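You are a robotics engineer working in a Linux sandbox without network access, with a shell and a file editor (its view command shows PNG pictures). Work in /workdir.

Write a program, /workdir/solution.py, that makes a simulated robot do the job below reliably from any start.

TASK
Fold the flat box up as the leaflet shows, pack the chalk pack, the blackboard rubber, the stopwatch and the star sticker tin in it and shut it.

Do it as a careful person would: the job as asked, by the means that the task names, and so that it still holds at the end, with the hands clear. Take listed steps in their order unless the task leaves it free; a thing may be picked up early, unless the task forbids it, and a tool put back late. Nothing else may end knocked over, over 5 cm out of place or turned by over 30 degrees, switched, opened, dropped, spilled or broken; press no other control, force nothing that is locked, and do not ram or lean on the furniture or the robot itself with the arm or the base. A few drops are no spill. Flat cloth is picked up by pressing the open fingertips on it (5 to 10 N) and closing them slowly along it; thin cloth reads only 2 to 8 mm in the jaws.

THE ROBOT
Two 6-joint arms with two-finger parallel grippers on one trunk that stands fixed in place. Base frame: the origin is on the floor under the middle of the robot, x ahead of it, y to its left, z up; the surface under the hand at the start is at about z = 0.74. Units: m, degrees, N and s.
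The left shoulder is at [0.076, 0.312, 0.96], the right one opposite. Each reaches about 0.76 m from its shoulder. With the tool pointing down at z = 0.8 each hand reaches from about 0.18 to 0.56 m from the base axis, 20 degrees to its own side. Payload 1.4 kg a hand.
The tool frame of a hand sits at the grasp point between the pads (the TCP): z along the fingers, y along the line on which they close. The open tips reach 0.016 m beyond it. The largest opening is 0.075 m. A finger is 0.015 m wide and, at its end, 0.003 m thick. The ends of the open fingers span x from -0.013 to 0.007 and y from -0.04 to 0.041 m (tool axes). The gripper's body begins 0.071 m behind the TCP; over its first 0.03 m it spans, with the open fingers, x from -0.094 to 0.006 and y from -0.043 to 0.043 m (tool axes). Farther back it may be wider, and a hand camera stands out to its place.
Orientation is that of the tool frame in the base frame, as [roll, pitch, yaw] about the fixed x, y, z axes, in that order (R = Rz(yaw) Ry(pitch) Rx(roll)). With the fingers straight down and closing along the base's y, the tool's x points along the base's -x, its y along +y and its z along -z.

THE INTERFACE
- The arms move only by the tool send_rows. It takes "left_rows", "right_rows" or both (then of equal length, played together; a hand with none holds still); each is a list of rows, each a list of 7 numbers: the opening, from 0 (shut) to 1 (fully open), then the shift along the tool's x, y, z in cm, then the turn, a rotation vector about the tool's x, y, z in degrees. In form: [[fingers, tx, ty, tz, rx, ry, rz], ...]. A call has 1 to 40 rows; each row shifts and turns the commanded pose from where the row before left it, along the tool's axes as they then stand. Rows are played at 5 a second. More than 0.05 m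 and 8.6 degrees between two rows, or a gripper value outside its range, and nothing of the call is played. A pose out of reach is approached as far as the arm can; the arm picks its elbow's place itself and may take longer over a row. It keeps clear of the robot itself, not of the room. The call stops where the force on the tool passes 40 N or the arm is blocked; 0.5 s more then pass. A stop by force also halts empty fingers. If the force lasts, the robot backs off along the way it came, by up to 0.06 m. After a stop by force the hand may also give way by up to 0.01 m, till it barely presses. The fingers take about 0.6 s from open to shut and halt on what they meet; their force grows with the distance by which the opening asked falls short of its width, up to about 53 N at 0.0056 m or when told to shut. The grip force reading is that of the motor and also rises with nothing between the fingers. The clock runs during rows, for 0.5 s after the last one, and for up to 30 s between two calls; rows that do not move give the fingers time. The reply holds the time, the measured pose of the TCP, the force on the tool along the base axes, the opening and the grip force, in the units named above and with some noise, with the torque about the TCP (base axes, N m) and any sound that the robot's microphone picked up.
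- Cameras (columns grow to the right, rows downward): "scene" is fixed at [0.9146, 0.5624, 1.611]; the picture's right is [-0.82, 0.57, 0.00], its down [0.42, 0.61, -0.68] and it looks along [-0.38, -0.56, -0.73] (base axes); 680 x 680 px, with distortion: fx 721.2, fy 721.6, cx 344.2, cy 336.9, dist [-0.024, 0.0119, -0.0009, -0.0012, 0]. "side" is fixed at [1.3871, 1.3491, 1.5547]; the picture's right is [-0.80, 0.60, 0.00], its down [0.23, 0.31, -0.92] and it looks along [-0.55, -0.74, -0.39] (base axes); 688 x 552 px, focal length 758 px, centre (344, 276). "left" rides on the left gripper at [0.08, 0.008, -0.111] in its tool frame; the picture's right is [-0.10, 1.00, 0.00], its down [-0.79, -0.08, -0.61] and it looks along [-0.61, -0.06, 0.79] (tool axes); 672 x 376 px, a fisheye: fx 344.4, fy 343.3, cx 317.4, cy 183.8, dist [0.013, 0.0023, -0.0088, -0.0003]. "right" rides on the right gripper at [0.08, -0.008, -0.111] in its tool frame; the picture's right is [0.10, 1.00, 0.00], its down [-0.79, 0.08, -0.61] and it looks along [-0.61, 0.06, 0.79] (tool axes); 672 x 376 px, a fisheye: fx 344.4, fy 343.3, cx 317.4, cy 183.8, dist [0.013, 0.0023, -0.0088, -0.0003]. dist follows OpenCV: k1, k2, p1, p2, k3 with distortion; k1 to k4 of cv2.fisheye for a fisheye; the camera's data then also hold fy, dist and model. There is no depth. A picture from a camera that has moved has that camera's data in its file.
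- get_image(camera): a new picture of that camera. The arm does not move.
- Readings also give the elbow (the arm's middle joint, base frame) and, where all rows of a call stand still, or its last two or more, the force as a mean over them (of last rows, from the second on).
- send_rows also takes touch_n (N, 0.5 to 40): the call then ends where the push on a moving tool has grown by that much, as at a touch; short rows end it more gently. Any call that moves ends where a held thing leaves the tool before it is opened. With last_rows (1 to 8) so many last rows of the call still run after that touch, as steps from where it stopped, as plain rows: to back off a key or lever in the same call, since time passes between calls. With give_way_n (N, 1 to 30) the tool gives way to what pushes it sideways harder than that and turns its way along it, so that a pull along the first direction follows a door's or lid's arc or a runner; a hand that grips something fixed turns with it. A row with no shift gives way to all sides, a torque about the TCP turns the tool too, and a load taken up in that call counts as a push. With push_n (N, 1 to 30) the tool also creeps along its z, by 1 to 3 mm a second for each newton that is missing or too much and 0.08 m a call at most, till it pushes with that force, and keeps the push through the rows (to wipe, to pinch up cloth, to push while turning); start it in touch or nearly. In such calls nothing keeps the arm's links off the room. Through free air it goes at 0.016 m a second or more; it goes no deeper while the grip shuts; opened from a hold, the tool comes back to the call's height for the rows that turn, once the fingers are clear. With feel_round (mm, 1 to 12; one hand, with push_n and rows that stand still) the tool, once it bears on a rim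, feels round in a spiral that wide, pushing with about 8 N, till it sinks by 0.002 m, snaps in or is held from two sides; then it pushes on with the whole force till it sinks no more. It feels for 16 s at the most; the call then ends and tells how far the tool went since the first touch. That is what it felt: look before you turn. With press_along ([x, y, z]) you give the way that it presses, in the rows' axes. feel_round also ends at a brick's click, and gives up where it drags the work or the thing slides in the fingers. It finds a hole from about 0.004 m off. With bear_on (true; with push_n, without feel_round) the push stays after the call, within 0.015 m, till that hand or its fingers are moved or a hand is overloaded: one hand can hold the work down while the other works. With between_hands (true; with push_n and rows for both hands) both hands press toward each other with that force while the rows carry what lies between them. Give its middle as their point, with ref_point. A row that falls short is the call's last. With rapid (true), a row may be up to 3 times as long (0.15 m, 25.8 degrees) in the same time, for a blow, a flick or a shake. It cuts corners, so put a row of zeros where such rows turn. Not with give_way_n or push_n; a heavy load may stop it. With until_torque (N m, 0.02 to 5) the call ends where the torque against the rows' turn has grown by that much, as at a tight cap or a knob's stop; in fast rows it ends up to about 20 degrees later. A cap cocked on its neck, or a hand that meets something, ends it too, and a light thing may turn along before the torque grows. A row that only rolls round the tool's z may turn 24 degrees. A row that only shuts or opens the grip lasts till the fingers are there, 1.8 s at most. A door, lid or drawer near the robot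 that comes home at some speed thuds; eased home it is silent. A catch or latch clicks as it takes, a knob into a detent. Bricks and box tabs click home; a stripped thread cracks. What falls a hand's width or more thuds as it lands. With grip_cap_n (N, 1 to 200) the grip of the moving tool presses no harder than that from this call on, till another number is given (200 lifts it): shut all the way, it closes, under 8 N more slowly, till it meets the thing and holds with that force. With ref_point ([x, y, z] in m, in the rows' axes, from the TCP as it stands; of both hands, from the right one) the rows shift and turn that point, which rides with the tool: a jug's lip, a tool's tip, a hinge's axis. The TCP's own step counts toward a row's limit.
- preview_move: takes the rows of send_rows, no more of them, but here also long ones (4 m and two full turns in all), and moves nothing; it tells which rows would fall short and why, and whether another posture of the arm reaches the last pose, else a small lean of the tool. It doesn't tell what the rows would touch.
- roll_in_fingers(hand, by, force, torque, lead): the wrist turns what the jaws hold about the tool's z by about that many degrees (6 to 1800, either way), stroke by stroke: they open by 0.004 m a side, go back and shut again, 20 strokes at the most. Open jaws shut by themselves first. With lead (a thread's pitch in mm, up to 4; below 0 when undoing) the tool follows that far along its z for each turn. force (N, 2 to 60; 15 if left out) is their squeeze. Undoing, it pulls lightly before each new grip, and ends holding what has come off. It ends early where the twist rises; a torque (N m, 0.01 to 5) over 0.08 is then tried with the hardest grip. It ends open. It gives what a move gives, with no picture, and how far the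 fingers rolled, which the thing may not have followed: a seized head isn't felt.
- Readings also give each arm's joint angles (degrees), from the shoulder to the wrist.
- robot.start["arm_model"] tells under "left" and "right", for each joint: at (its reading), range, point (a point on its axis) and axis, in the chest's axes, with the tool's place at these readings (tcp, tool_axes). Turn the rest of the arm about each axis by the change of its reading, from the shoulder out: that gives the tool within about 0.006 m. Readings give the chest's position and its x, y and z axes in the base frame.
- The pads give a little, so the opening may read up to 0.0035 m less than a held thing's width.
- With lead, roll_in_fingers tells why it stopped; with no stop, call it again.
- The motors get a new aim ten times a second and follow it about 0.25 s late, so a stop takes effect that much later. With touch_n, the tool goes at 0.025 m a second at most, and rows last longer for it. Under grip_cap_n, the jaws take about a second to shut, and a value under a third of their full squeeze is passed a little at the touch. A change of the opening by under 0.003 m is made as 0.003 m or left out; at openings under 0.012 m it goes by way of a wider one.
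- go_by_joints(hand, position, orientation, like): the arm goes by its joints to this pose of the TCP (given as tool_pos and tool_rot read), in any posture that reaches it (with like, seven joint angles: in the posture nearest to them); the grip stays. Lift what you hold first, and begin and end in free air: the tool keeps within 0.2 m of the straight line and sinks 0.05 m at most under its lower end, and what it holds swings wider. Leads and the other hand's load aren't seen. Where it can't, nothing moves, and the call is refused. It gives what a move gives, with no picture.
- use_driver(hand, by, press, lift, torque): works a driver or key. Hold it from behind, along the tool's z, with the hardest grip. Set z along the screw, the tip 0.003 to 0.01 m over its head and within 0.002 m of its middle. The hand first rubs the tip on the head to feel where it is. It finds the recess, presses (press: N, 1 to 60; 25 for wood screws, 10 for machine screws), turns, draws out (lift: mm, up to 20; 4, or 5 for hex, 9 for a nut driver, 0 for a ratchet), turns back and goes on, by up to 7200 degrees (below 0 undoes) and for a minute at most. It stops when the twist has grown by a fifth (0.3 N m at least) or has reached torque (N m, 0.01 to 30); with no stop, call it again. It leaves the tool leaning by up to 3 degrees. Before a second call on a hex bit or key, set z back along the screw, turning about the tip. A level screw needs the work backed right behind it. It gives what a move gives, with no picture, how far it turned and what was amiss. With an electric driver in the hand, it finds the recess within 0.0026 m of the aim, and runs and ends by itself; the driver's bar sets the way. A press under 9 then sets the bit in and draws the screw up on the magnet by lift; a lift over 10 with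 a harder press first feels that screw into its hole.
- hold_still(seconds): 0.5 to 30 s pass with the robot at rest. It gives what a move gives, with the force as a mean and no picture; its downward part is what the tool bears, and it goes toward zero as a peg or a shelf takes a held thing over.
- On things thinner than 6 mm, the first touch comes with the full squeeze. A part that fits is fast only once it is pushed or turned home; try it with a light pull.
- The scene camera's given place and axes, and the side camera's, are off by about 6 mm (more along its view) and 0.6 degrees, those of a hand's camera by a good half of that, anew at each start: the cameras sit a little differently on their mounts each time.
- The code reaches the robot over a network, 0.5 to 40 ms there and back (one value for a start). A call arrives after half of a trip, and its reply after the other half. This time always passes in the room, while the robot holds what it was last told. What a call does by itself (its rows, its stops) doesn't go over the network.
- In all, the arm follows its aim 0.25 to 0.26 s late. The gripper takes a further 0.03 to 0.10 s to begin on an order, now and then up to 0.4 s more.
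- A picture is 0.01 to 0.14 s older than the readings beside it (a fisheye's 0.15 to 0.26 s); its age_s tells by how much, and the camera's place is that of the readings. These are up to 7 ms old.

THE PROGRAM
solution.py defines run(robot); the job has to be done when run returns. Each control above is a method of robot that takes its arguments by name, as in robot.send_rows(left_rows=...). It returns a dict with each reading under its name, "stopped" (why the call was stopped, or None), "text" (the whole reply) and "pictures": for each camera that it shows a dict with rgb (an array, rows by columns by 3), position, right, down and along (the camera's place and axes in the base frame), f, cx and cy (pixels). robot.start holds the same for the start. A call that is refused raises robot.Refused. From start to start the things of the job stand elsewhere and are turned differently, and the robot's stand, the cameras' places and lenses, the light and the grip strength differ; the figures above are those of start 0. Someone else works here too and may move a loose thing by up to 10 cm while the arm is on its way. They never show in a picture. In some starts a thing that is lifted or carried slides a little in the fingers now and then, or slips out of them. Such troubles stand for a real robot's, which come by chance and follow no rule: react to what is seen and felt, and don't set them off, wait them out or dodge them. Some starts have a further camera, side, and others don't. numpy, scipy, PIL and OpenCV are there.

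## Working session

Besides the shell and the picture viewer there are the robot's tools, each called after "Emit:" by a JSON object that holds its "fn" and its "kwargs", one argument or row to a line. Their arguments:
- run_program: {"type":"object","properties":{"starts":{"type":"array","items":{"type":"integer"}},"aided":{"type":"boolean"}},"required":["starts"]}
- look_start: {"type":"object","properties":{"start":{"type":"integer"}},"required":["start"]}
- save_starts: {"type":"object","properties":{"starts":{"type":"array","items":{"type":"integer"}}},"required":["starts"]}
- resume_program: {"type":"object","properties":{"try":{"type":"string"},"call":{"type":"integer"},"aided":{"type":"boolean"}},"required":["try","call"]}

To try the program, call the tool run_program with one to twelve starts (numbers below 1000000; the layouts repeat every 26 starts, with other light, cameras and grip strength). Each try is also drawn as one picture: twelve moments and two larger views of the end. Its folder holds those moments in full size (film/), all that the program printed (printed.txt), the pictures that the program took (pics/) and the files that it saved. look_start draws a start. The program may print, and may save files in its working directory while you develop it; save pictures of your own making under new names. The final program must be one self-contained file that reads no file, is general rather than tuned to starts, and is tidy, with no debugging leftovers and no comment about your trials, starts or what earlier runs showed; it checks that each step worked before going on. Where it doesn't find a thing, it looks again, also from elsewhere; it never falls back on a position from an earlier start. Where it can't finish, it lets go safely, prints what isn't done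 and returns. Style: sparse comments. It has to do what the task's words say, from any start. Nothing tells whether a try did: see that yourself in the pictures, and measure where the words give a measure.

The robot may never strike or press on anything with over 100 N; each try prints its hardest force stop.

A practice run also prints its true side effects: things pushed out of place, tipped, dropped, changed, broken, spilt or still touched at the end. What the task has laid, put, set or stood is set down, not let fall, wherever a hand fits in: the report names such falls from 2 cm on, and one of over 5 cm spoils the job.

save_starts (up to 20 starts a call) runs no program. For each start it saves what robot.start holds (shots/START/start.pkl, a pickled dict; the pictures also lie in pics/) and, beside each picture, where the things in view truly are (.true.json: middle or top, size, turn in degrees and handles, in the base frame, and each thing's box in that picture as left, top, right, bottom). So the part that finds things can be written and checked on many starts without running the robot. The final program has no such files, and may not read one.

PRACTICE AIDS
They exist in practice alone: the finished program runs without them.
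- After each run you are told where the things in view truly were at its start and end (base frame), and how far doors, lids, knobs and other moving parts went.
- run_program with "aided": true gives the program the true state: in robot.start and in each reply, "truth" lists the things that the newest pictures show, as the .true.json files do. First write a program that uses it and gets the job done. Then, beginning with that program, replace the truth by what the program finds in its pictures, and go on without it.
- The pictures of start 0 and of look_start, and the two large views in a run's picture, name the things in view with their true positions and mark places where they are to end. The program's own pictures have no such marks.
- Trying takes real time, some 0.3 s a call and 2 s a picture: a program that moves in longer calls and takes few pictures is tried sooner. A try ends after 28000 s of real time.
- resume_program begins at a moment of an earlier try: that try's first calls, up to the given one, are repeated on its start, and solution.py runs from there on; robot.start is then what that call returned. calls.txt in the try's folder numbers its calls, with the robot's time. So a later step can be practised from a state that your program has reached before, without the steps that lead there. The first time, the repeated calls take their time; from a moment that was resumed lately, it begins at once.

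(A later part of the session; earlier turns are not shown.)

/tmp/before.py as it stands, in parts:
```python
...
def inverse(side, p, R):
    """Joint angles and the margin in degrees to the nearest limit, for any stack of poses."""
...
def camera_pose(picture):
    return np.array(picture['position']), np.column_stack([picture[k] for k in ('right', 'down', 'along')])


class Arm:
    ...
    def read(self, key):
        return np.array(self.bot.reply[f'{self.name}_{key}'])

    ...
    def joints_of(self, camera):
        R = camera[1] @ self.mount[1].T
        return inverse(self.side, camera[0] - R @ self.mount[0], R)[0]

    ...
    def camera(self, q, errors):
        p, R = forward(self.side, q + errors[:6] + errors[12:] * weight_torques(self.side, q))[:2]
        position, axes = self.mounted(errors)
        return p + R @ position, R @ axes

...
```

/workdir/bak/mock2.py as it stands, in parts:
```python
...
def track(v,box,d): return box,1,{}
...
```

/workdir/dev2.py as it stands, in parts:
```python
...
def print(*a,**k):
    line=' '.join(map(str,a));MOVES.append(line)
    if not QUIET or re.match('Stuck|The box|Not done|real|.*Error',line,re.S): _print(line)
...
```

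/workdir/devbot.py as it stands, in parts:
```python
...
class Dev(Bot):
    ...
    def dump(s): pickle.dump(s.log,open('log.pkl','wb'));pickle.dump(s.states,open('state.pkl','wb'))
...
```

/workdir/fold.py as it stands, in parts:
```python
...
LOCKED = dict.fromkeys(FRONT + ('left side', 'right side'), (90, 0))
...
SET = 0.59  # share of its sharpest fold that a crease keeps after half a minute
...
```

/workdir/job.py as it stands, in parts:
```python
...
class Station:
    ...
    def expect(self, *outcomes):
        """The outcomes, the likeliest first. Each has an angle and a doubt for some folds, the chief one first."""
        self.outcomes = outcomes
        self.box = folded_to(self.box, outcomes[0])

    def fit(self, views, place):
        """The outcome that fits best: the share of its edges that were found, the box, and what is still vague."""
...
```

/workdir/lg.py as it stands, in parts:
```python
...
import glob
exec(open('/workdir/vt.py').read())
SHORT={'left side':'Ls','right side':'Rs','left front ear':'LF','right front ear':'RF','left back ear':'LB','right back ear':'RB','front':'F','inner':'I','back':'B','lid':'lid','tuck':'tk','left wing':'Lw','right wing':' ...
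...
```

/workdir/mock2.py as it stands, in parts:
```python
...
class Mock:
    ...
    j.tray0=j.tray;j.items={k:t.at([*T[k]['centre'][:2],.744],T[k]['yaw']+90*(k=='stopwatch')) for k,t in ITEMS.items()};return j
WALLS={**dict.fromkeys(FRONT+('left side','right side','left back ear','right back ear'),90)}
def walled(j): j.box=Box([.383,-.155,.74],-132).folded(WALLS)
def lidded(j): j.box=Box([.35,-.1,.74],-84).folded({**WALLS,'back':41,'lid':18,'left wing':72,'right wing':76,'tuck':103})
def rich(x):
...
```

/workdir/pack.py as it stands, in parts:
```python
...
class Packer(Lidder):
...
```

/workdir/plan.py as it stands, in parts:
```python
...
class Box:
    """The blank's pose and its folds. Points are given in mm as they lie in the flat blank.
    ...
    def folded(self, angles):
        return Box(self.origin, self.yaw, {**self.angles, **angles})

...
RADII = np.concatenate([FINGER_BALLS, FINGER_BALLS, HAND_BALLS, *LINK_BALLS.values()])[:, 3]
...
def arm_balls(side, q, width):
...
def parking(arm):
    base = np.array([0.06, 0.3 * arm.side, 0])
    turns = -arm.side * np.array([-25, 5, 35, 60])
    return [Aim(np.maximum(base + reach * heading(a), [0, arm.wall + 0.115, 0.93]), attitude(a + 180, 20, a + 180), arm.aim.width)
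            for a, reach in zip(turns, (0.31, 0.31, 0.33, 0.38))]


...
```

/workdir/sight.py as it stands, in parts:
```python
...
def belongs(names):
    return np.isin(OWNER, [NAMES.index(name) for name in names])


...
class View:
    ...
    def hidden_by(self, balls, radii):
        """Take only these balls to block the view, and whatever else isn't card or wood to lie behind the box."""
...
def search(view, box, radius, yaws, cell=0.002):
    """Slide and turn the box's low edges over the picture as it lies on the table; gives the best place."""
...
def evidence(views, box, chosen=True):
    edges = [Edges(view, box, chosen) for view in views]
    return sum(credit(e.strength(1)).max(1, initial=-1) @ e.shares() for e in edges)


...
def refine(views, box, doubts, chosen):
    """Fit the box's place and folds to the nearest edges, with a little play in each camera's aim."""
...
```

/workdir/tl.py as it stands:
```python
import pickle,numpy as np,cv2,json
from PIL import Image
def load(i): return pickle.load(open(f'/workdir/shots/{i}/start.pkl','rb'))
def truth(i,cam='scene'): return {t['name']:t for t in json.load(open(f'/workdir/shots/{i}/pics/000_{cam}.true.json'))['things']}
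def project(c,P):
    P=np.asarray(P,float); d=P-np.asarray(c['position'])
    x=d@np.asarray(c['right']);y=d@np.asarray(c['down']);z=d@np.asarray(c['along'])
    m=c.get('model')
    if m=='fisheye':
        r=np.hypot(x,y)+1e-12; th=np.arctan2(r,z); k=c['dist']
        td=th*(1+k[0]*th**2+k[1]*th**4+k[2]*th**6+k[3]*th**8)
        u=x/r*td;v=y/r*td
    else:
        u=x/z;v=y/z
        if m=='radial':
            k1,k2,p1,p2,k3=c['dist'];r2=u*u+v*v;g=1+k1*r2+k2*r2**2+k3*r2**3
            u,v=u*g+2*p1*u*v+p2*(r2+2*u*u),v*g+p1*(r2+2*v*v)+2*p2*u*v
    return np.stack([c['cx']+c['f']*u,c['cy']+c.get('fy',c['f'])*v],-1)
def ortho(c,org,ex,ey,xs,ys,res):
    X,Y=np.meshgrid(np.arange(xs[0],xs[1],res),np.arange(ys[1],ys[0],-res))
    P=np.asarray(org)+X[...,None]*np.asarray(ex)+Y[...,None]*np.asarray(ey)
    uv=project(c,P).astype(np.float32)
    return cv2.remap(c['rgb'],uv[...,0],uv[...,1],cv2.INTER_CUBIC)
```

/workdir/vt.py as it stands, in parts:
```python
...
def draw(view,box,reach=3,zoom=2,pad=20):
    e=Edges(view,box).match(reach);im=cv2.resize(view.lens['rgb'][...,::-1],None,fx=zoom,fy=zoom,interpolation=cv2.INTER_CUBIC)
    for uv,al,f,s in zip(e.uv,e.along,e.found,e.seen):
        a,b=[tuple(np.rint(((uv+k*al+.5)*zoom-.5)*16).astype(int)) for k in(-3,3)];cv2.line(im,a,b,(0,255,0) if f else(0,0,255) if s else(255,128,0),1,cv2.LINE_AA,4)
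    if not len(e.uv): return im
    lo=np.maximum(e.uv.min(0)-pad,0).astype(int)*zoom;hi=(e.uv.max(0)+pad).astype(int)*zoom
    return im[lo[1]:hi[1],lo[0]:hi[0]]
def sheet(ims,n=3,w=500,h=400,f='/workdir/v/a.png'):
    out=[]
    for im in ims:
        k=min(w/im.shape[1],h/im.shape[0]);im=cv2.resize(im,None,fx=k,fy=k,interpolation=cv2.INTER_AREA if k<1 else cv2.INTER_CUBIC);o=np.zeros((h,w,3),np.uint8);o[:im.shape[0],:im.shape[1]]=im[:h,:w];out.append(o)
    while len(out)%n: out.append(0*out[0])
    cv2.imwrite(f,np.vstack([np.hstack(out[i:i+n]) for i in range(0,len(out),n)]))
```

View /workdir/v/a.png

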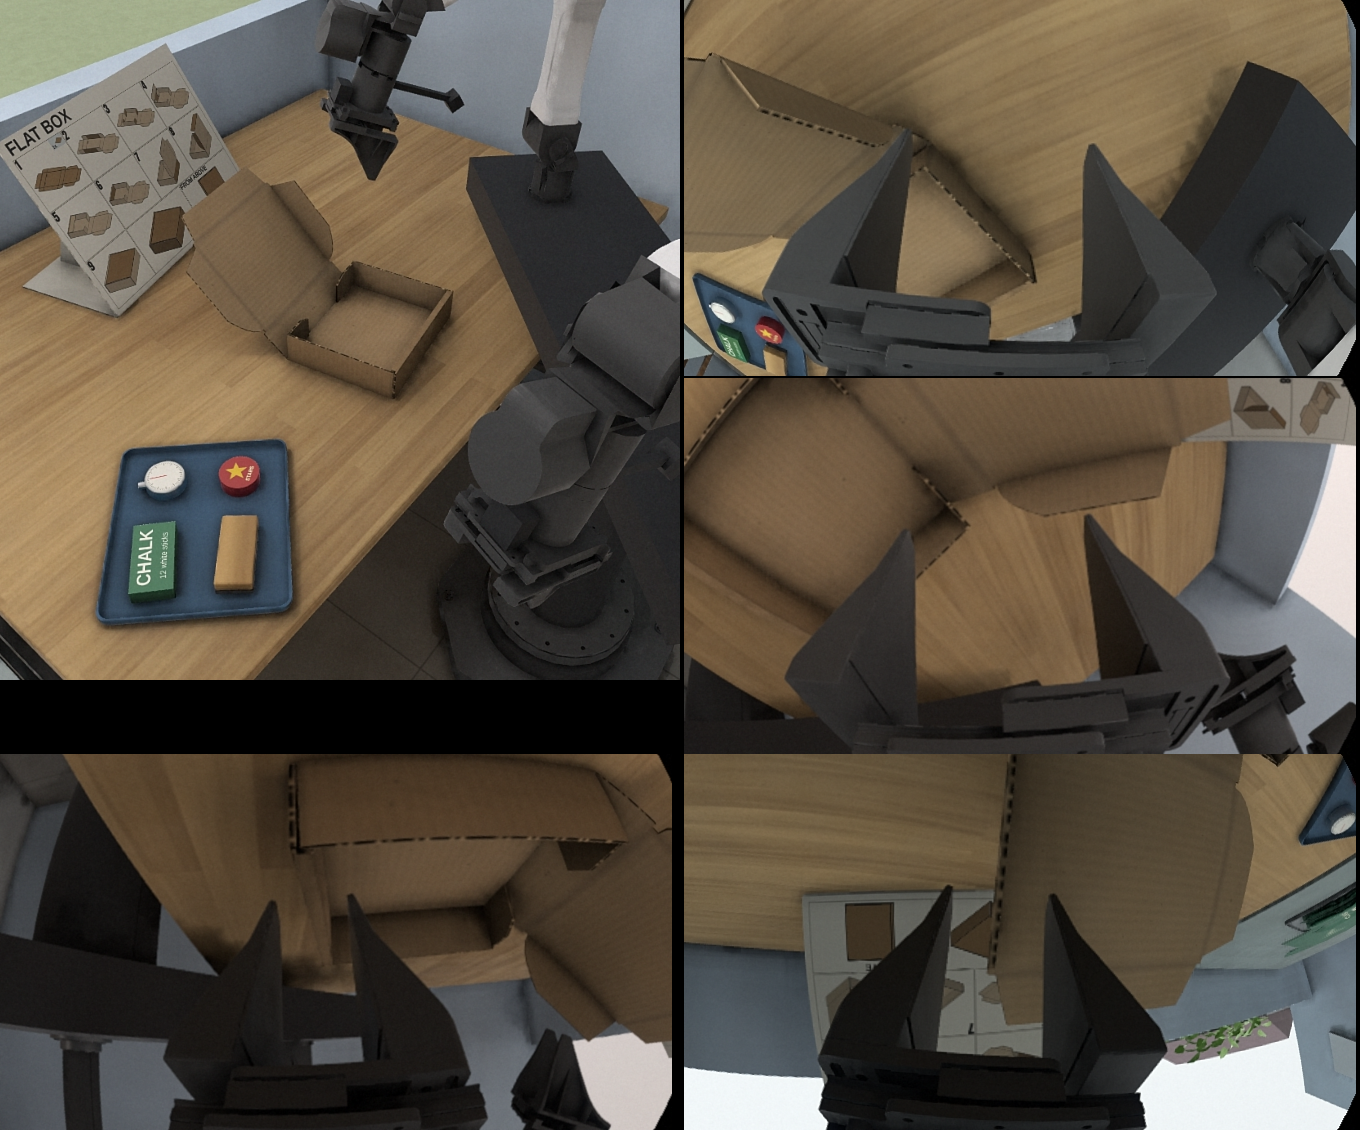

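```bash
cd /workdir && python - <<'E'
from PIL import Image
P='runs/112_start134/pics/'
W=Image.new('RGB',(1360,1130))
W.paste(Image.open(P+'703_scene.png').crop((100,60,600,436)),(0,0))
W.paste(Image.open(P+'707_right.png'),(684,0))
W.paste(Image.open(P+'734_right.png'),(684,378))
W.paste(Image.open(P+'743_right.png'),(684,754))
W.paste(Image.open(P+'730_scene.png').crop((100,60,600,436)),(0,378))
W.paste(Image.open(P+'749_left.png'),(0,754))
W.save('v/a.png')
E
sed -n 680,720p runs/112_start134/calls.txt | tr '\n' ';'; cat vt.py | head -60
```

```text
680 1058.2 s preview_move;681 1060.2 s send_rows;682 1060.3 s preview_move;683 1062.6 s send_rows;684 1062.6 s preview_move;685 1063.3 s send_rows;686 1063.3 s preview_move;687 1065.6 s send_rows;688 1065.7 s preview_move;689 1067.0 s send_rows;690 1067.0 s get_image;691 1068.0 s hold_still;692 1068.0 s get_image;693 1069.1 s hold_still;694 1069.1 s get_image;695 1070.6 s preview_move;696 1076.3 s send_rows;697 1076.3 s preview_move;698 1078.7 s send_rows;699 1078.7 s get_image;700 1080.2 s preview_move;701 1081.2 s send_rows;702 1082.2 s hold_still;703 1082.2 s get_image;704 1085.0 s preview_move;705 1091.9 s send_rows;706 1091.9 s preview_move;707 1093.4 s send_rows;708 1094.4 s hold_still;709 1094.5 s get_image;710 1094.5 s preview_move;711 1096.0 s send_rows;712 1096.0 s preview_move;713 1098.3 s send_rows;714 1098.3 s preview_move;715 1101.0 s send_rows;716 1101.1 s preview_move;717 1103.4 s send_rows;718 1103.4 s get_image;719 1104.5 s hold_still;720 1104.5 s get_image;from tl import load,truth
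import pickle,time,sys
exec(''.join(open(f'/workdir/{f}.py').read() for f in('core','plan','sight')))
np.set_printoptions(suppress=True,linewidth=170,precision=1)
def tbox(t):
    fb=t['flat box'];yaw=fb['yaw']
    if 'flat box back wall' in t and 'flat box front wall' in t:
        d=np.array(t['flat box back wall']['pivot'])-t['flat box front wall']['pivot'];yaw=np.degrees(np.arctan2(d[1],d[0]))-90
    return Box([*fb['centre'][:2],.74],yaw)
def draw(view,box,reach=3,zoom=2,pad=20):
    e=Edges(view,box).match(reach);im=cv2.resize(view.lens['rgb'][...,::-1],None,fx=zoom,fy=zoom,interpolation=cv2.INTER_CUBIC)
    for uv,al,f,s in zip(e.uv,e.along,e.found,e.seen):
        a,b=[tuple(np.rint(((uv+k*al+.5)*zoom-.5)*16).astype(int)) for k in(-3,3)];cv2.line(im,a,b,(0,255,0) if f else(0,0,255) if s else(255,128,0),1,cv2.LINE_AA,4)
    if not len(e.uv): return im
    lo=np.maximum(e.uv.min(0)-pad,0).astype(int)*zoom;hi=(e.uv.max(0)+pad).astype(int)*zoom
    return im[lo[1]:hi[1],lo[0]:hi[0]]
def sheet(ims,n=3,w=500,h=400,f='/workdir/v/a.png'):
    out=[]
    for im in ims:
        k=min(w/im.shape[1],h/im.shape[0]);im=cv2.resize(im,None,fx=k,fy=k,interpolation=cv2.INTER_AREA if k<1 else cv2.INTER_CUBIC);o=np.zeros((h,w,3),np.uint8);o[:im.shape[0],:im.shape[1]]=im[:h,:w];out.append(o)
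    while len(out)%n: out.append(0*out[0])
    cv2.imwrite(f,np.vstack([np.hstack(out[i:i+n]) for i in range(0,len(out),n)]))
```

View /workdir/v/a.png

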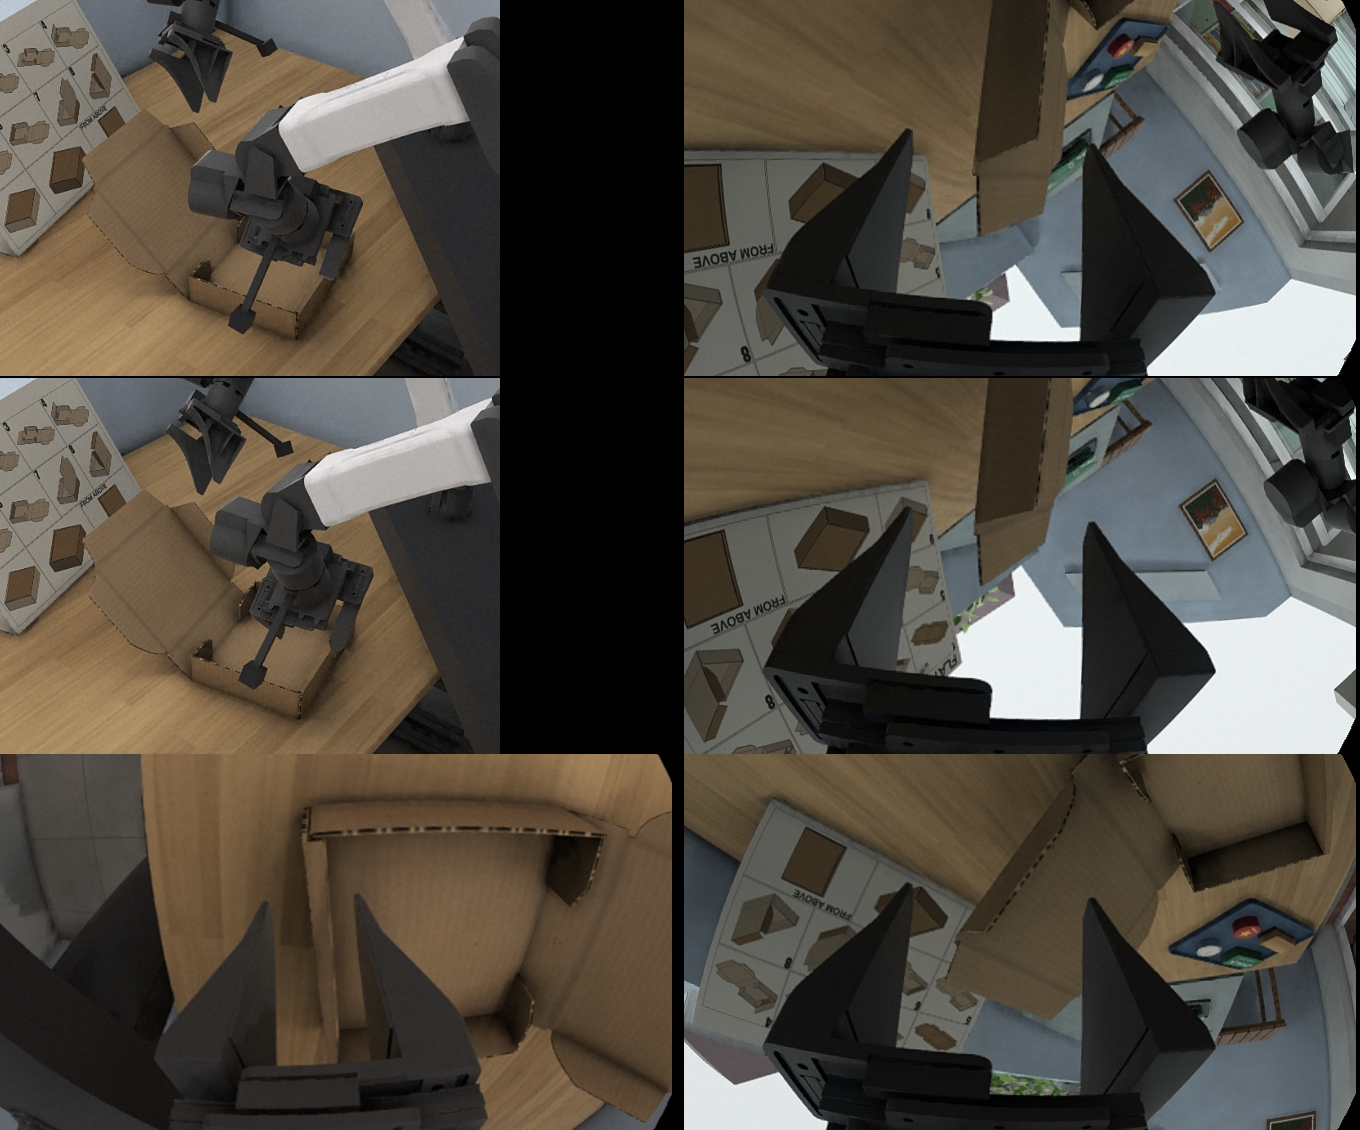

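```bash
cd /workdir && cat mem.py; cat tl.py; sed -n 400,470p sight.py; ls runs/112_start134/pics | grep png | head -32 | tr '\n' ' '
```

```text
"""replay a run's survey pictures through solution.py with mock arms: peak memory"""
import sys,glob,json,time,resource,numpy as np,cv2
from tl import load
exec(open('/workdir/solution.py').read())
m=open('/workdir/mock2.py').read();exec(m[m.index('def rpy'):m.index('BENDS=')])
run_=sys.argv[1];st=int(run_.split('start')[1])
def pic(f):
    d=json.load(open(f[:-3]+'json'));d['rgb']=cv2.imread(f)[...,::-1].copy();return d
fs=sorted(glob.glob(f'/workdir/runs/{run_}/pics/*.png'))
peak=lambda:resource.getrusage(0).ru_maxrss//1024
class R(Mock):
    def __init__(s):
        Mock.__init__(s,st%26);s.start=dict(s.start,pictures={c:pic(f'/workdir/runs/{run_}/pics/000_{c}.png') for c in('scene','left','right')})
        s.q={c:[f for f in fs if f.endswith(c+'.png') and '/000_' not in f] for c in('scene','left','right')}
    def get_image(s,camera): return dict(pictures={camera:pic(s.q[camera].pop(0))},text='')
def wrapf(name):
    f=globals()[name]
    def g(*a,**k):
        t=time.time();r=f(*a,**k);print(name,'%.1fs'%(time.time()-t),rss(),peak());return r
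    globals()[name]=g
for n in('search_roughly','calibrate','Table'): wrapf(n)
print('base',rss());job=Packer(R())
for a in job.arms: a.mount=Arm(type('B',(),dict(reply=load(st%26))),a.name).mount
job.survey();print('survey',rss(),peak(),job.box.origin,job.box.yaw,job.tray.origin,job.tray.yaw)
import pickle,numpy as np,cv2,json
from PIL import Image
def load(i): return pickle.load(open(f'/workdir/shots/{i}/start.pkl','rb'))
def truth(i,cam='scene'): return {t['name']:t for t in json.load(open(f'/workdir/shots/{i}/pics/000_{cam}.true.json'))['things']}
def project(c,P):
    P=np.asarray(P,float); d=P-np.asarray(c['position'])
    x=d@np.asarray(c['right']);y=d@np.asarray(c['down']);z=d@np.asarray(c['along'])
    m=c.get('model')
    if m=='fisheye':
        r=np.hypot(x,y)+1e-12; th=np.arctan2(r,z); k=c['dist']
        td=th*(1+k[0]*th**2+k[1]*th**4+k[2]*th**6+k[3]*th**8)
        u=x/r*td;v=y/r*td
    else:
        u=x/z;v=y/z
        if m=='radial':
            k1,k2,p1,p2,k3=c['dist'];r2=u*u+v*v;g=1+k1*r2+k2*r2**2+k3*r2**3
            u,v=u*g+2*p1*u*v+p2*(r2+2*u*u),v*g+p1*(r2+2*v*v)+2*p2*u*v
    return np.stack([c['cx']+c['f']*u,c['cy']+c.get('fy',c['f'])*v],-1)
def ortho(c,org,ex,ey,xs,ys,res):
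    X,Y=np.meshgrid(np.arange(xs[0],xs[1],res),np.arange(ys[1],ys[0],-res))
    P=np.asarray(org)+X[...,None]*np.asarray(ex)+Y[...,None]*np.asarray(ey)
    uv=project(c,P).astype(np.float32)
    return cv2.remap(c['rgb'],uv[...,0],uv[...,1],cv2.INTER_CUBIC)
        self.view, self.given = view, view.pose
        box = search(view, box, 0.05, np.arange(-9, 10, 1.5))[1]
        (position, axes), points, fits = view.pose, Edges(view, box).points, []
        pivot = points.sum(0) / max(len(points), 1)
        for zoom, *tilt in product((1, 0.92, 1.08), (0, -0.07, 0.07), (0, -0.07, 0.07)):
            Q = spin([*tilt, 0])
            view.pose = pivot + zoom * Q @ (position - pivot), Q @ axes
            edges, covariance = resect(view, box, HAND_DOUBT, (12, 9, 6, 4, 3))
            fits.append((evidence([view], box), edges, covariance, view.pose))
            if edges.found.sum() > 0.87 * edges.seen.sum():
                break
        _, edges, self.covariance, view.pose = max(fits, key=lambda fit: fit[0])
        self.good = edges.found.sum() > max(30, 0.6 * edges.seen.sum())
        self.position, self.axes = box.R.T @ (view.pose[0] - box.origin), box.R.T @ view.pose[1]

    def errors(self, box, pose, doubt):
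        turned = unspin(pose[1] @ (box.R @ self.axes).T)
        root = np.linalg.cholesky(self.covariance + np.diag(doubt ** 2))
        return np.linalg.solve(root, np.r_[pose[0] - box.origin - box.R @ self.position, turned])


def find_fingertips(views, guesses):
    """The open fingers stay put in a hand camera's pictures while the bright table changes behind them."""
    image = cv2.GaussianBlur(np.percentile([view.rgb[..., 0].copy() for view in views], 70, 0), (0, 0), 0.7)
    found = []
    for corner in guesses.astype(int) - [30, 32]:
        patch = cv2.resize(image[corner[1]:corner[1] + 70, corner[0]:corner[0] + 60], None, fx=4, fy=4)
        labels = ndimage.label(patch < (np.median(patch[:32]) + np.percentile(patch[-40:], 10)) / 2)[0]
        rows, columns = np.nonzero(labels == np.bincount(labels[-4:].ravel(), minlength=2)[1:].argmax() + 1)
        if not len(rows) or rows.min() < 32:
            return None
        found.append(corner + [columns[rows < rows.min() + 8].mean() / 4 - 0.375, rows.min() / 4 - 0.5])
    return np.array(found)


def calibrate(box, scene, fixes):
    """Find the arms' errors and the blank's true place together; `fixes` has each arm's joint angles and fix per picture."""
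    tips = {}
    for arm, own in fixes.items():
        views = [fix.view for _, fix in own]
        tips[arm] = find_fingertips(views, views[0].project(FINGERTIPS, arm.mounted(np.zeros(18))))

    def misses(x):
        place = shifted(box, x[:3])
        out = [scene.errors(place, scene.given, SCENE_DOUBT)]
        for (arm, own), errors in zip(fixes.items(), x[3:].reshape(2, 18) * ARM_DOUBT):
            poses = zip(*arm.camera(np.array([q for q, _ in own]), errors))
            out += [soften(fix.errors(place, pose, np.array([0.001] * 3 + [0.004] * 3)), 2)
                    for (_, fix), pose in zip(own, poses) if fix.good]
            if tips[arm] is not None:
                out.append(soften((own[0][1].view.project(FINGERTIPS, arm.mounted(errors)) - tips[arm]).ravel() / 0.7, 3))
        return np.concatenate(out + [x[3:]])

    fit = least_squares(misses, np.zeros(39), ftol=1e-4, max_nfev=40)
    for arm, errors in zip(fixes, fit.x[3:].reshape(2, 18) * ARM_DOUBT):
        arm.errors = errors
    return shifted(box, fit.x[:3])


# ---------------------------------------------------------------- the table and what stands on it


def is_blue(rgb):
    return (rgb[..., 2] > 1.45 * rgb[..., 0]) & (rgb[..., 2] > rgb[..., 1]) & (rgb[..., 2] > 35)


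class Table:
    """The top as the pictures show it. What lies beyond its far part, the leaflet above all, counts as tall."""

    CELL, CORNER = 0.005, np.array([0, -0.9])

000_left.png 000_right.png 000_scene.png 000_side.png 005_scene.png 011_left.png 015_left.png 020_left.png 025_left.png 030_left.png 035_left.png 040_left.png 045_left.png 049_left.png 057_right.png 062_right.png 067_right.png 072_right.png 077_right.png 082_right.png 087_right.png 091_right.png 096_right.png 100_scene.png 106_scene.png 113_left.png 127_scene.png 129_left.png 131_right.png 138_right.png 158_scene.png 160_left.png 
```

```bash
cd /workdir && sed -n 1,200p core.py
```

```text
import copy
import heapq
import re
from collections import Counter
from contextlib import suppress
from itertools import islice, product

import numpy as np
import cv2
from scipy import ndimage
from scipy.optimize import least_squares
from scipy.spatial.transform import Rotation

X, Y, Z = np.eye(3)
MM = 0.001


def turn(axis, degrees):
    return spin(np.asarray(axis, float) * np.radians(degrees))


def spin(v):
    return cv2.Rodrigues(np.asarray(v, float))[0]


def unspin(R):
    return Rotation.from_matrix(R).as_rotvec()


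def unit(v):
    return v / np.linalg.norm(v, axis=-1, keepdims=True)


def heading(degrees):
    return np.array([np.cos(np.radians(degrees)), np.sin(np.radians(degrees)), 0])


def wrap(degrees, period=360):
    return (degrees + period / 2) % period - period / 2


def attitude(camera, lean=0, toward=0):
    """Fingers down, camera side at one azimuth, then the wrist leaning toward another."""
    upright = np.column_stack([heading(camera), heading(camera - 90), -Z])
    return turn(heading(toward + 90), lean) @ upright


# ---------------------------------------------------------------- arm model

LOW = np.radians([-148, -88, 2, -88, 2, -118])
HIGH = np.radians([173, 118, 175, 88, 178, 118])
UPPER, FORE, CRANK = 0.264, np.hypot(0.245, 0.06), np.arctan2(0.06, 0.245)
STRAIGHTEST = np.radians(31)  # a straighter elbow makes the arm unsteady and its force reading wild
WRIST = np.array([0.044, 0, 0.1663])
STIFFNESS = np.array([80, 80, 80, 20, 12, 12.0])
BACKLASH = np.radians([0.2, 0.7, 0.5, 0.3, 0.35, 0.35])
TIP = np.array([0, 0, 0.0145])
SPAN = 0.075


def forward(side, q):
    """TCP, tool axes, and a point on and the axis of each joint; side is 1 for the left arm."""
    q = np.moveaxis(q, -1, 0)[..., None]
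    out = X * np.cos(q[0]) - side * Y * np.sin(q[0])
    across = Y * np.cos(q[0]) + side * X * np.sin(q[0])

    def link(pitch):
        return out * np.cos(pitch) - Z * np.sin(pitch)

    base = 0 * out + [0.06, 0.3 * side, 0.96]
    shoulder = base + 0.02 * out
    elbow = shoulder + UPPER * link(q[1] - np.pi / 2)
    knuckle = elbow + FORE * link(q[1] + q[2] - np.pi / 2 - CRANK)
    pitch = q[1] + q[2] + q[3] - np.pi / 2
    ahead, under = link(pitch), link(pitch + np.pi / 2)
    wrist = knuckle + 0.074 * ahead
    z = ahead * np.sin(q[4]) - side * across * np.cos(q[4])
    y = across * np.sin(q[4]) + side * ahead * np.cos(q[4])
    c, s = np.cos(q[5]), -side * np.sin(q[5])
    R = np.stack([c * under + s * y, c * y - s * under, z], -1)
    points = np.stack([base, shoulder, elbow, knuckle, wrist, wrist], -2)
    axes = np.stack([0 * out - side * Z, across, across, across, -side * under, -side * z], -2)
    return wrist + R @ WRIST, R, points, axes


def inverse(side, p, R):
    """Joint angles and the margin in degrees to the nearest limit, for any stack of poses."""
    d = p - R @ WRIST - [0.06, 0.3 * side, 0.96]
    azimuth = np.arctan2(d[..., 1], d[..., 0])
    out = np.stack([np.cos(azimuth), np.sin(azimuth), 0 * azimuth], -1)
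    across = np.stack([-out[..., 1], out[..., 0], 0 * azimuth], -1)
    x, z = R[..., 0], R[..., 2]
    pitch = np.arctan2(-z[..., 2], (z * out).sum(-1))
    r = np.hypot(d[..., 0], d[..., 1]) - 0.02 - 0.074 * np.cos(pitch)
    h = d[..., 2] + 0.074 * np.sin(pitch)
    cosine = (r * r + h * h - UPPER ** 2 - FORE ** 2) / (2 * UPPER * FORE)
    bend = np.arccos(np.clip(cosine, -1, 1))
    lift = np.arctan2(r, h) - np.arctan2(FORE * np.sin(bend), UPPER + FORE * np.cos(bend))
    under = -out * np.sin(pitch)[..., None] - Z * np.cos(pitch)[..., None]
    roll = np.arctan2((np.cross(z, under) * x).sum(-1), (under * x).sum(-1))
    q = np.stack([-side * azimuth, lift, bend + CRANK, pitch + np.pi / 2 - lift - bend - CRANK,
                  np.arccos(np.clip(-side * (z * across).sum(-1), -1, 1)), -side * roll], -1)
    margin = np.degrees(np.minimum(q - LOW, HIGH - q).min(-1))
    stretch = np.where(cosine < 1, np.degrees(bend) - 20, -20 - 200 * (cosine - 1))
    return q, np.minimum(margin, stretch)


def push_torques(side, q, point, force):
    _, _, points, axes = forward(side, q)
    return (np.cross(point[..., None, :] - points, force[..., None, :]) * axes).sum(-1)


def weight_torques(side, q):
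    p, R, points, axes = forward(side, q)
    centres = np.concatenate([(points[..., 1:5, :] + points[..., 2:, :]) / 2, (p + R @ [-0.04, 0, -0.09])[..., None, :]], -2)
    levers = (np.cross(centres[..., None, :, :] - points[..., None, :], -Z) * axes[..., None, :]).sum(-1)
    return np.triu(levers, -1) @ (9.81 * np.array([1.3, 1.0, 0.45, 0.4, 0.8]))


class GiveUp(Exception):
    pass


    """A step was cut short, or things were not as it took them to be."""


class Short(Again):
    """The robot would not go all the way."""


class Aim:
    """Where the tool's point `at` is to be, with the opening and the force to push with."""

    def __init__(self, p, R, width=0.0, force=(0, 0, 0), at=TIP):
        self.p, self.R, self.width = np.array(p, float), R, width
        self.force, self.at = np.array(force, float), np.array(at, float)

    @property
    def tcp(self):
        return self.p - self.R @ self.at

    def but(self, by=(0, 0, 0), **changes):
        fields = dict(vars(self), **changes)
        return Aim(**dict(fields, p=fields['p'] + np.asarray(by)))

    def toward(self, goal, step, degrees):
        start = self.tcp + self.R @ goal.at
        w = unspin(self.R.T @ goal.R)
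        n = int(np.ceil(max(np.linalg.norm(goal.p - start) / step, np.degrees(np.linalg.norm(w)) / degrees,
                            np.linalg.norm(goal.force - self.force) / 6, 0.5)))
        return [Aim(start + (goal.p - start) * t, self.R @ spin(w * t), self.width + (goal.width - self.width) * t,
                    self.force + (goal.force - self.force) * t, goal.at) for t in np.arange(1, n + 1) / n]


def camera_pose(picture):
    return np.array(picture['position']), np.column_stack([picture[k] for k in ('right', 'down', 'along')])


class Arm:
    def __init__(self, bot, name):
        self.bot, self.name = bot, name
        self.side = 1 if name == 'left' else -1
        self.busy, self.load = False, np.zeros((0, 3))  # the load's outline in the tool's axes
        self.wall = -0.49  # how far to the right the arm may go; more once the table is seen to go on there
        self.errors = np.zeros(18)  # joint offsets, the camera's shift and turn, the joints' sag per N m
        self.adopt(self.width)
        picture = bot.reply.get('pictures', {}).get(name)
        if picture:
            (p, R), (position, axes) = self.read_pose(), camera_pose(picture)
            self.mount = R.T @ (position - p), R.T @ axes

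    def read(self, key):
        return np.array(self.bot.reply[f'{self.name}_{key}'])

    @property
    def width(self):
        return float(self.read('grip_width'))

    def read_pose(self):
        return self.read('tool_pos'), Rotation.from_euler('xyz', self.read('tool_rot'), degrees=True).as_matrix()

    def joints(self):
        return inverse(self.side, *self.read_pose())[0]

    def offsets(self, q):
        return self.errors[:6] + self.errors[12:] * weight_torques(self.side, q)

    def pose(self):
        q = self.joints()
        return forward(self.side, q + self.offsets(q))[:2]

    def joints_of(self, camera):
        R = camera[1] @ self.mount[1].T
        return inverse(self.side, camera[0] - R @ self.mount[0], R)[0]

    def mounted(self, errors):
        return self.mount[0] + errors[6:9], spin(errors[9:12]) @ self.mount[1]

    def camera(self, q, errors):
```

```bash
cd /workdir && export OMP_NUM_THREADS=1 OPENBLAS_NUM_THREADS=1 && cat > rp0.py <<'E'
"""replay a run's survey, store the calibration"""
import sys,pickle
src=open('/workdir/mem.py').read();exec(src)
pickle.dump(dict(errors=[a.errors for a in job.arms],mount=[a.mount for a in job.arms],scene=job.scene.pose,woods={k:c.woods for k,c in job.cameras.items()},box=(job.box.origin,job.box.yaw)),open(f'/workdir/v/cal_{run_}.pkl','wb'))
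E
time python rp0.py 112_start134; ls runs/112_start134/pics | grep png | sed -n 30,200p | tr '\n' ' '; sed -n 1,75p plan.py
```

```text
base 104
search_roughly 9.7s 144 242
Table 0.1s 167 242
search_roughly 2.8s 167 242
calibrate 0.7s 194 242
Table 0.4s 185 242
survey 185 242 [ 0.35903929 -0.05776489  0.74      ] 244.1341112745586 [0.633 0.197 0.74 ] -92.0
138_right.png 158_scene.png 160_left.png 162_right.png 167_scene.png 173_left.png 202_scene.png 204_left.png 206_right.png 211_scene.png 217_left.png 245_scene.png 247_left.png 249_right.png 255_right.png 265_scene.png 267_right.png 273_left.png 291_scene.png 293_left.png 295_right.png 301_left.png 321_scene.png 323_left.png 325_right.png 330_scene.png 336_left.png 354_scene.png 356_left.png 358_right.png 366_right.png 386_scene.png 388_left.png 390_right.png 396_right.png 417_scene.png 419_left.png 421_right.png 426_scene.png 432_right.png 453_scene.png 455_left.png 457_right.png 462_scene.png 466_right.png 472_left.png 492_scene.png 494_left.png 496_right.png 502_right.png 572_scene.png 574_left.png 576_right.png 581_scene.png 585_right.png 591_left.png 600_scene.png 602_left.png 604_right.png 610_left.png 630_scene.png 632_left.png 634_right.png 640_left.png 659_scene.png 661_left.png 663_right.png 668_scene.png 672_right.png 678_left.png 686_left.png 703_scene.png 705_left.png 707_right.png 713_left.png 730_scene.png 732_left.png 734_right.png 739_scene.png 743_right.png 749_left.png 758_scene.png 760_left.png 762_right.png 770_left.png 787_scene.png 789_left.png 791_right.png 797_left.png 814_scene.png 816_left.png 818_right.png 824_left.png 841_scene.png 843_left.png 845_right.png 

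# ---------------------------------------------------------------- the box

TABLE = 0.74


def _panels():
    panels = {
        'base': (None, None, 0, (-101.5, 101.5, -86.5, 86.5)),
        'front': ('base', -Y, 86.5, (-101.5, 101.5, -135.6, -86.5)),
        'top': ('front', -Y, 135.6, (-98.5, 98.5, -142.4, -135.6)),
        'inner': ('top', -Y, 142.4, (-98.5, 98.5, -190.5, -142.4)),
        'back': ('base', Y, 86.5, (-101.5, 101.5, 86.5, 136.1)),
        'lid': ('back', Y, 136.1, (-97.5, 97.5, 136.1, 298.5)),
        'tuck': ('lid', Y, 298.5, (-92, 92, 298.5, 338.5)),
    }
    for s, side in ((-1, 'left'), (1, 'right')):
        def span(a, b):
            return tuple(sorted((s * a, s * b)))
        panels[f'{side} side'] = ('base', s * X, 101.5, span(101.5, 150.8) + (-83.2, 83.2))
        panels[f'{side} front ear'] = (f'{side} side', -Y, 83.2, span(104.5, 150) + (-142, -83.2))
        panels[f'{side} back ear'] = (f'{side} side', Y, 83.2, span(104.5, 150) + (83.2, 138))
        panels[f'{side} wing'] = ('lid', s * X, 97.5, span(97.5, 137.8) + (150, 285))
    return panels


PANELS = _panels()  # parent, way out from the crease, the crease's distance, extent in the flat blank (mm)
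MID = 1.4


class Box:
    """The blank's pose and its folds. Points are given in mm as they lie in the flat blank.

    The front wall's narrow top is taken to be folded as far as the inner wall.
    """

    def __init__(self, origin, yaw, angles=None):
        self.origin, self.yaw = np.array(origin, float), yaw
        self.angles = dict(angles or dict.fromkeys(PANELS, 0.0))
        self.R = turn(Z, yaw)
        self.frames = {'base': (self.R, self.origin)}

    def at(self, origin, yaw):
        return Box(origin, yaw, self.angles)

    def folded(self, angles):
        return Box(self.origin, self.yaw, {**self.angles, **angles})

    def resting_on(self, name):
        """The box tipped over so that this panel lies where it lay in the flat blank."""
        R, t = self.frame(name)
        box = self.folded({})
        box.frames['base'] = self.R @ R.T @ self.R, self.origin + self.R @ R.T @ (self.origin - t)
        return box

    def frame(self, name):
        if name not in self.frames:
            parent, out, distance, _ = PANELS[name]
            R, t = self.frame(parent)
            crease = (out * distance + MID * Z) * MM
            fold = turn(np.cross(out, Z), self.angles['inner' if name == 'top' else name])
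            self.frames[name] = R @ fold, t + R @ (crease - fold @ crease)
        return self.frames[name]

    def point(self, p, name='base'):
        R, t = self.frame(name)
        return t + np.asarray(p, float) @ R.T * MM

    def local(self, p, name='base'):
        R, t = self.frame(name)
        return (p - t) @ R / MM

    def aim(self, p, R, width=0, force=(0, 0, 0), name='base', at=TIP):
        axes = self.frame(name)[0]
real	0m38.006s
user	0m37.619s
sys	0m0.440s
```

```bash
cd /workdir && export OMP_NUM_THREADS=1 OPENBLAS_NUM_THREADS=1 && cat > rp1.py <<'E'
import sys,glob,json,time,pickle,numpy as np,cv2
from tl import load
exec(''.join(open(f'/workdir/{f}.py').read() for f in('core','plan','sight','job','fold','lid','pack')))
m=open('/workdir/mock2.py').read();exec(m[m.index('def rpy'):m.index('BENDS=')])
v=open('/workdir/vt.py').read();exec(v[v.index('def draw'):])
np.set_printoptions(suppress=True,linewidth=170,precision=3)
run_='112_start134';st=134
def pic(n):
    f=glob.glob(f'/workdir/runs/{run_}/pics/{n:03d}_*.png')[0]
    d=json.load(open(f[:-3]+'json'));d['rgb']=cv2.imread(f)[...,::-1].copy();return f.split('_')[-1][:-4],d
C=pickle.load(open(f'/workdir/v/cal_{run_}.pkl','rb'))
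job=Packer(Mock(st%26))
for a,e,mt in zip(job.arms,C['errors'],C['mount']): a.errors,a.mount=e,mt
for k,w in C['woods'].items(): job.cameras[k].woods=w
ARM=dict(left=job.left,right=job.right)
def joints(n):
    c,p=pic(n);return ARM[c].joints_of(camera_pose(p))
def view(n,l,r):
    c,p=pic(n);v=job.cameras[c].view(p)
    v.pose=C['scene'] if c=='scene' else ARM[c].camera(joints(n),ARM[c].errors)
    q=[joints(k) if isinstance(k,int) else inverse(a.side,k.tcp,k.R)[0] for a,k in zip(job.arms,(l,r))]
    balls=np.concatenate([arm_balls(a.side,x,np.array(.06)) for a,x in zip(job.arms,q)])
    return v.hidden_by(balls,np.tile(RADII,2)+.025)
show=lambda b:' '.join('%s=%.0f'%(k,b.angles[k]) for k in('back','lid','tuck','left wing','right wing','left back ear','right back ear'))+' %s %.1f'%(b.origin[:2],b.yaw)
E
cat > rp2.py <<'E'
exec(open('/workdir/rp1.py').read())
A=[view(n,632,634) for n in(630,632,634)]
B=[view(n,661,663) for n in(659,661,663)]
S=view(668,parking(job.left)[1],672);V=[view(672,parking(job.left)[1],672),view(678,678,672)]
b=Box([.37,-.115,.74],-128).folded({**dict.fromkeys(LOCKED,90),'back':38,'lid':8,'left back ear':88,'right back ear':88})
b=search(S,b,.1,range(-30,30,2))[1];print(show(b))
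r=track(A,b,{'back':25,'lid':10});print(show(r[0]),r[1:3]);b=r[0]
job.box=b
job.expect({'right wing':(SET*136,45),'back':(b.angles['back'],8),'lid':(b.angles['lid'],6)})
for vs in(B,B[1:]+[S],B[1:]+[S]+V[:1],B[1:]+[S]+V):
    s,bb,vague=job.fit(vs,job.box);print(round(s,2),show(bb),vague)
    if s>.6: job.box=bb
sheet([draw(v,job.box) for v in B+[S]+V])
E
time python rp2.py
```

```text
back=38 lid=8 tuck=0 left wing=0 right wing=0 left back ear=88 right back ear=88 [ 0.382 -0.115] -126.0
back=43 lid=5 tuck=0 left wing=0 right wing=0 left back ear=90 right back ear=90 [ 0.385 -0.115] -125.5 (np.float64(151.55674362679324), np.float64(0.8033175355450237))
0.81 back=44 lid=2 tuck=0 left wing=0 right wing=34 left back ear=91 right back ear=90 [ 0.384 -0.114] -125.1 ['right wing']
0.81 back=43 lid=3 tuck=0 left wing=0 right wing=22 left back ear=91 right back ear=90 [ 0.383 -0.114] -125.1 ['right wing']
0.81 back=42 lid=4 tuck=0 left wing=0 right wing=26 left back ear=91 right back ear=90 [ 0.383 -0.114] -125.1 ['right wing']
0.82 back=42 lid=4 tuck=0 left wing=0 right wing=24 left back ear=91 right back ear=90 [ 0.383 -0.114] -125.1 ['right wing']
real	0m13.705s
user	0m13.571s
sys	0m0.140s
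```

View /workdir/v/a.png

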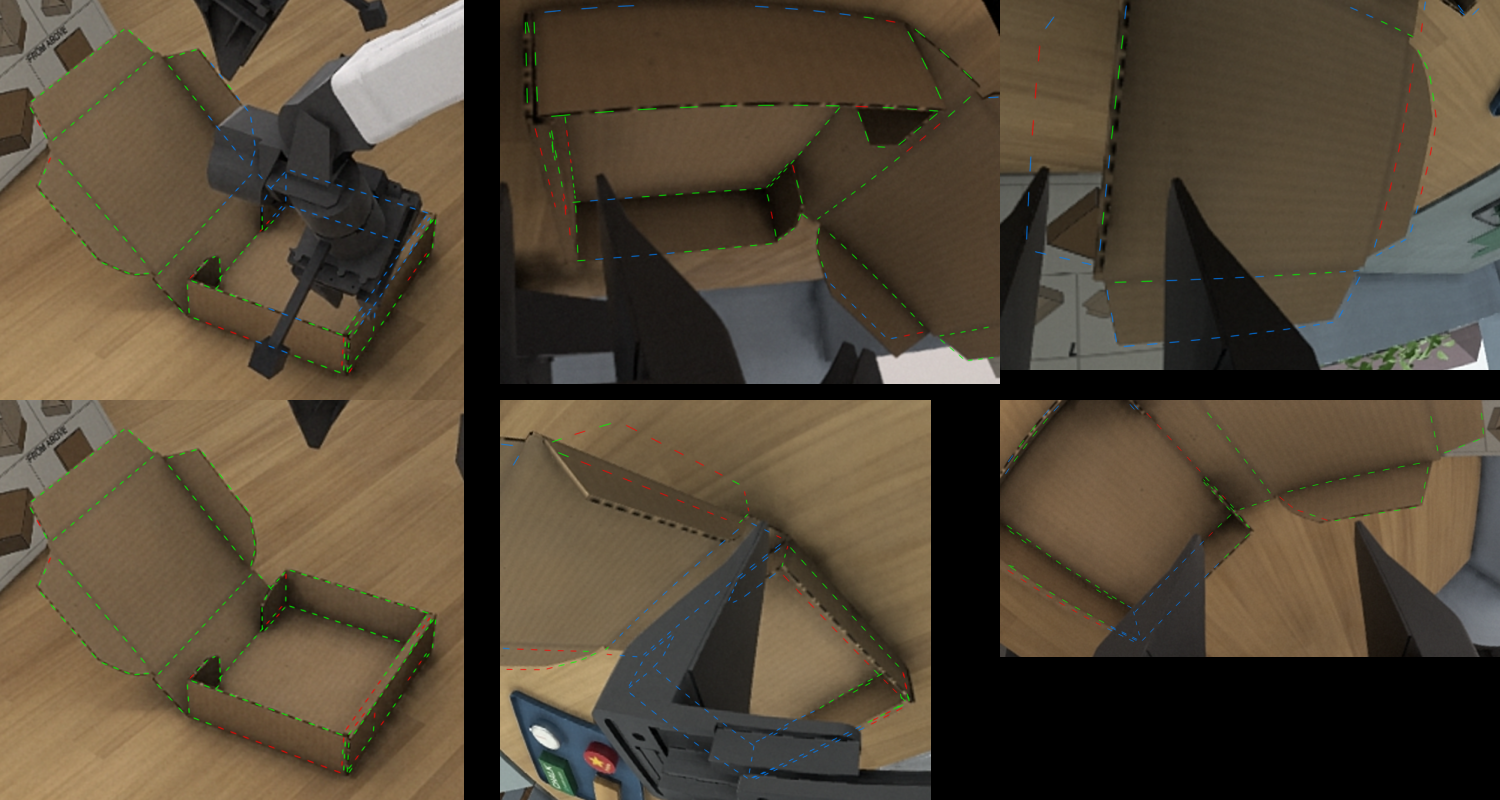

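```bash
cd /workdir && export OMP_NUM_THREADS=1 OPENBLAS_NUM_THREADS=1 && cat >> rp2.py <<'E'
vs=B[1:]+[S]+V;box=job.box
aimed,box=refine(vs,box,{'back':8,'lid':6},~belongs(['right wing']))[:2];print(show(box))
print('    ',*['%6d'%a for a in range(10,101,5)])
for v in aimed: print('all ',*['%6.1f'%(evidence([v],box.folded({'right wing':a}))-evidence([v],box.folded({'right wing':50}))) for a in range(10,101,5)])
for v in aimed: print('own ',*['%6.1f'%(evidence([v],box.folded({'right wing':a}),belongs(['right wing']))) for a in range(10,101,5)])
sheet([draw(v,box.folded({'right wing':76})) for v in aimed])
E
time python rp2.py | tail -12
```

```text
back=42 lid=4 tuck=0 left wing=0 right wing=24 left back ear=91 right back ear=90 [ 0.383 -0.114] -125.1
         10     15     20     25     30     35     40     45     50     55     60     65     70     75     80     85     90     95    100
all     1.0    1.3    1.8    2.1    2.3    0.4   -0.0   -0.0    0.0    0.0    0.0    0.1    0.1    0.1    0.1    0.1   -0.2   -0.5   -0.2
all    -1.5   -1.6   -0.9   -1.0   -1.1   -0.2   -0.3   -0.3    0.0    0.0   -0.3   -0.2    1.2   -0.0    0.5    1.9    0.9    0.9    0.4
all     1.2    2.3    2.7    2.8    2.7    0.5    0.0   -0.1    0.0    0.4    0.7    1.0    1.3    1.2    1.0   -1.3   -3.5   -4.5   -4.4
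all    -2.6   -1.7   -1.3   -1.4   -1.4   -2.0   -2.3   -1.2    0.0   -3.5   -6.6   -6.5   -3.8    1.9    1.7   -0.7   -2.6   -3.1   -3.4
all    -0.5    0.4    0.9    0.9    1.1   -0.4   -0.3   -0.2    0.0    0.3    0.5    0.6    0.7    0.6   -0.4   -2.6   -4.5   -4.5   -4.5
own     0.9    1.2    1.7    2.0    2.2    2.3    1.8    1.8    1.8    1.9    1.9    1.9    1.9    1.9    2.0    1.9    1.6    1.4    1.7
own    -1.0   -1.1   -0.4   -0.5   -0.5   -0.5   -0.6   -0.5   -0.2   -0.2   -0.5   -0.5    1.6    2.2    2.7    1.7    0.9    0.6    0.1
own     4.7    5.8    6.2    6.3    6.2    5.8    5.3    5.1    5.3    5.7    6.0    6.3    6.6    6.5    6.3    4.0    1.8    0.8    0.9
own    -0.3    0.5    1.0    0.9    0.8    1.0    0.6    2.0    3.7    2.6   -0.5   -0.4    2.2    4.9    4.6    2.2    0.3   -0.1   -0.5
own     2.8    3.7    4.1    4.1    4.3    4.6    4.8    4.8    5.0    5.3    5.5    5.6    5.7    5.6    4.7    2.4    0.6    0.5    0.5
real	0m14.518s
user	0m14.388s
sys	0m0.172s
```

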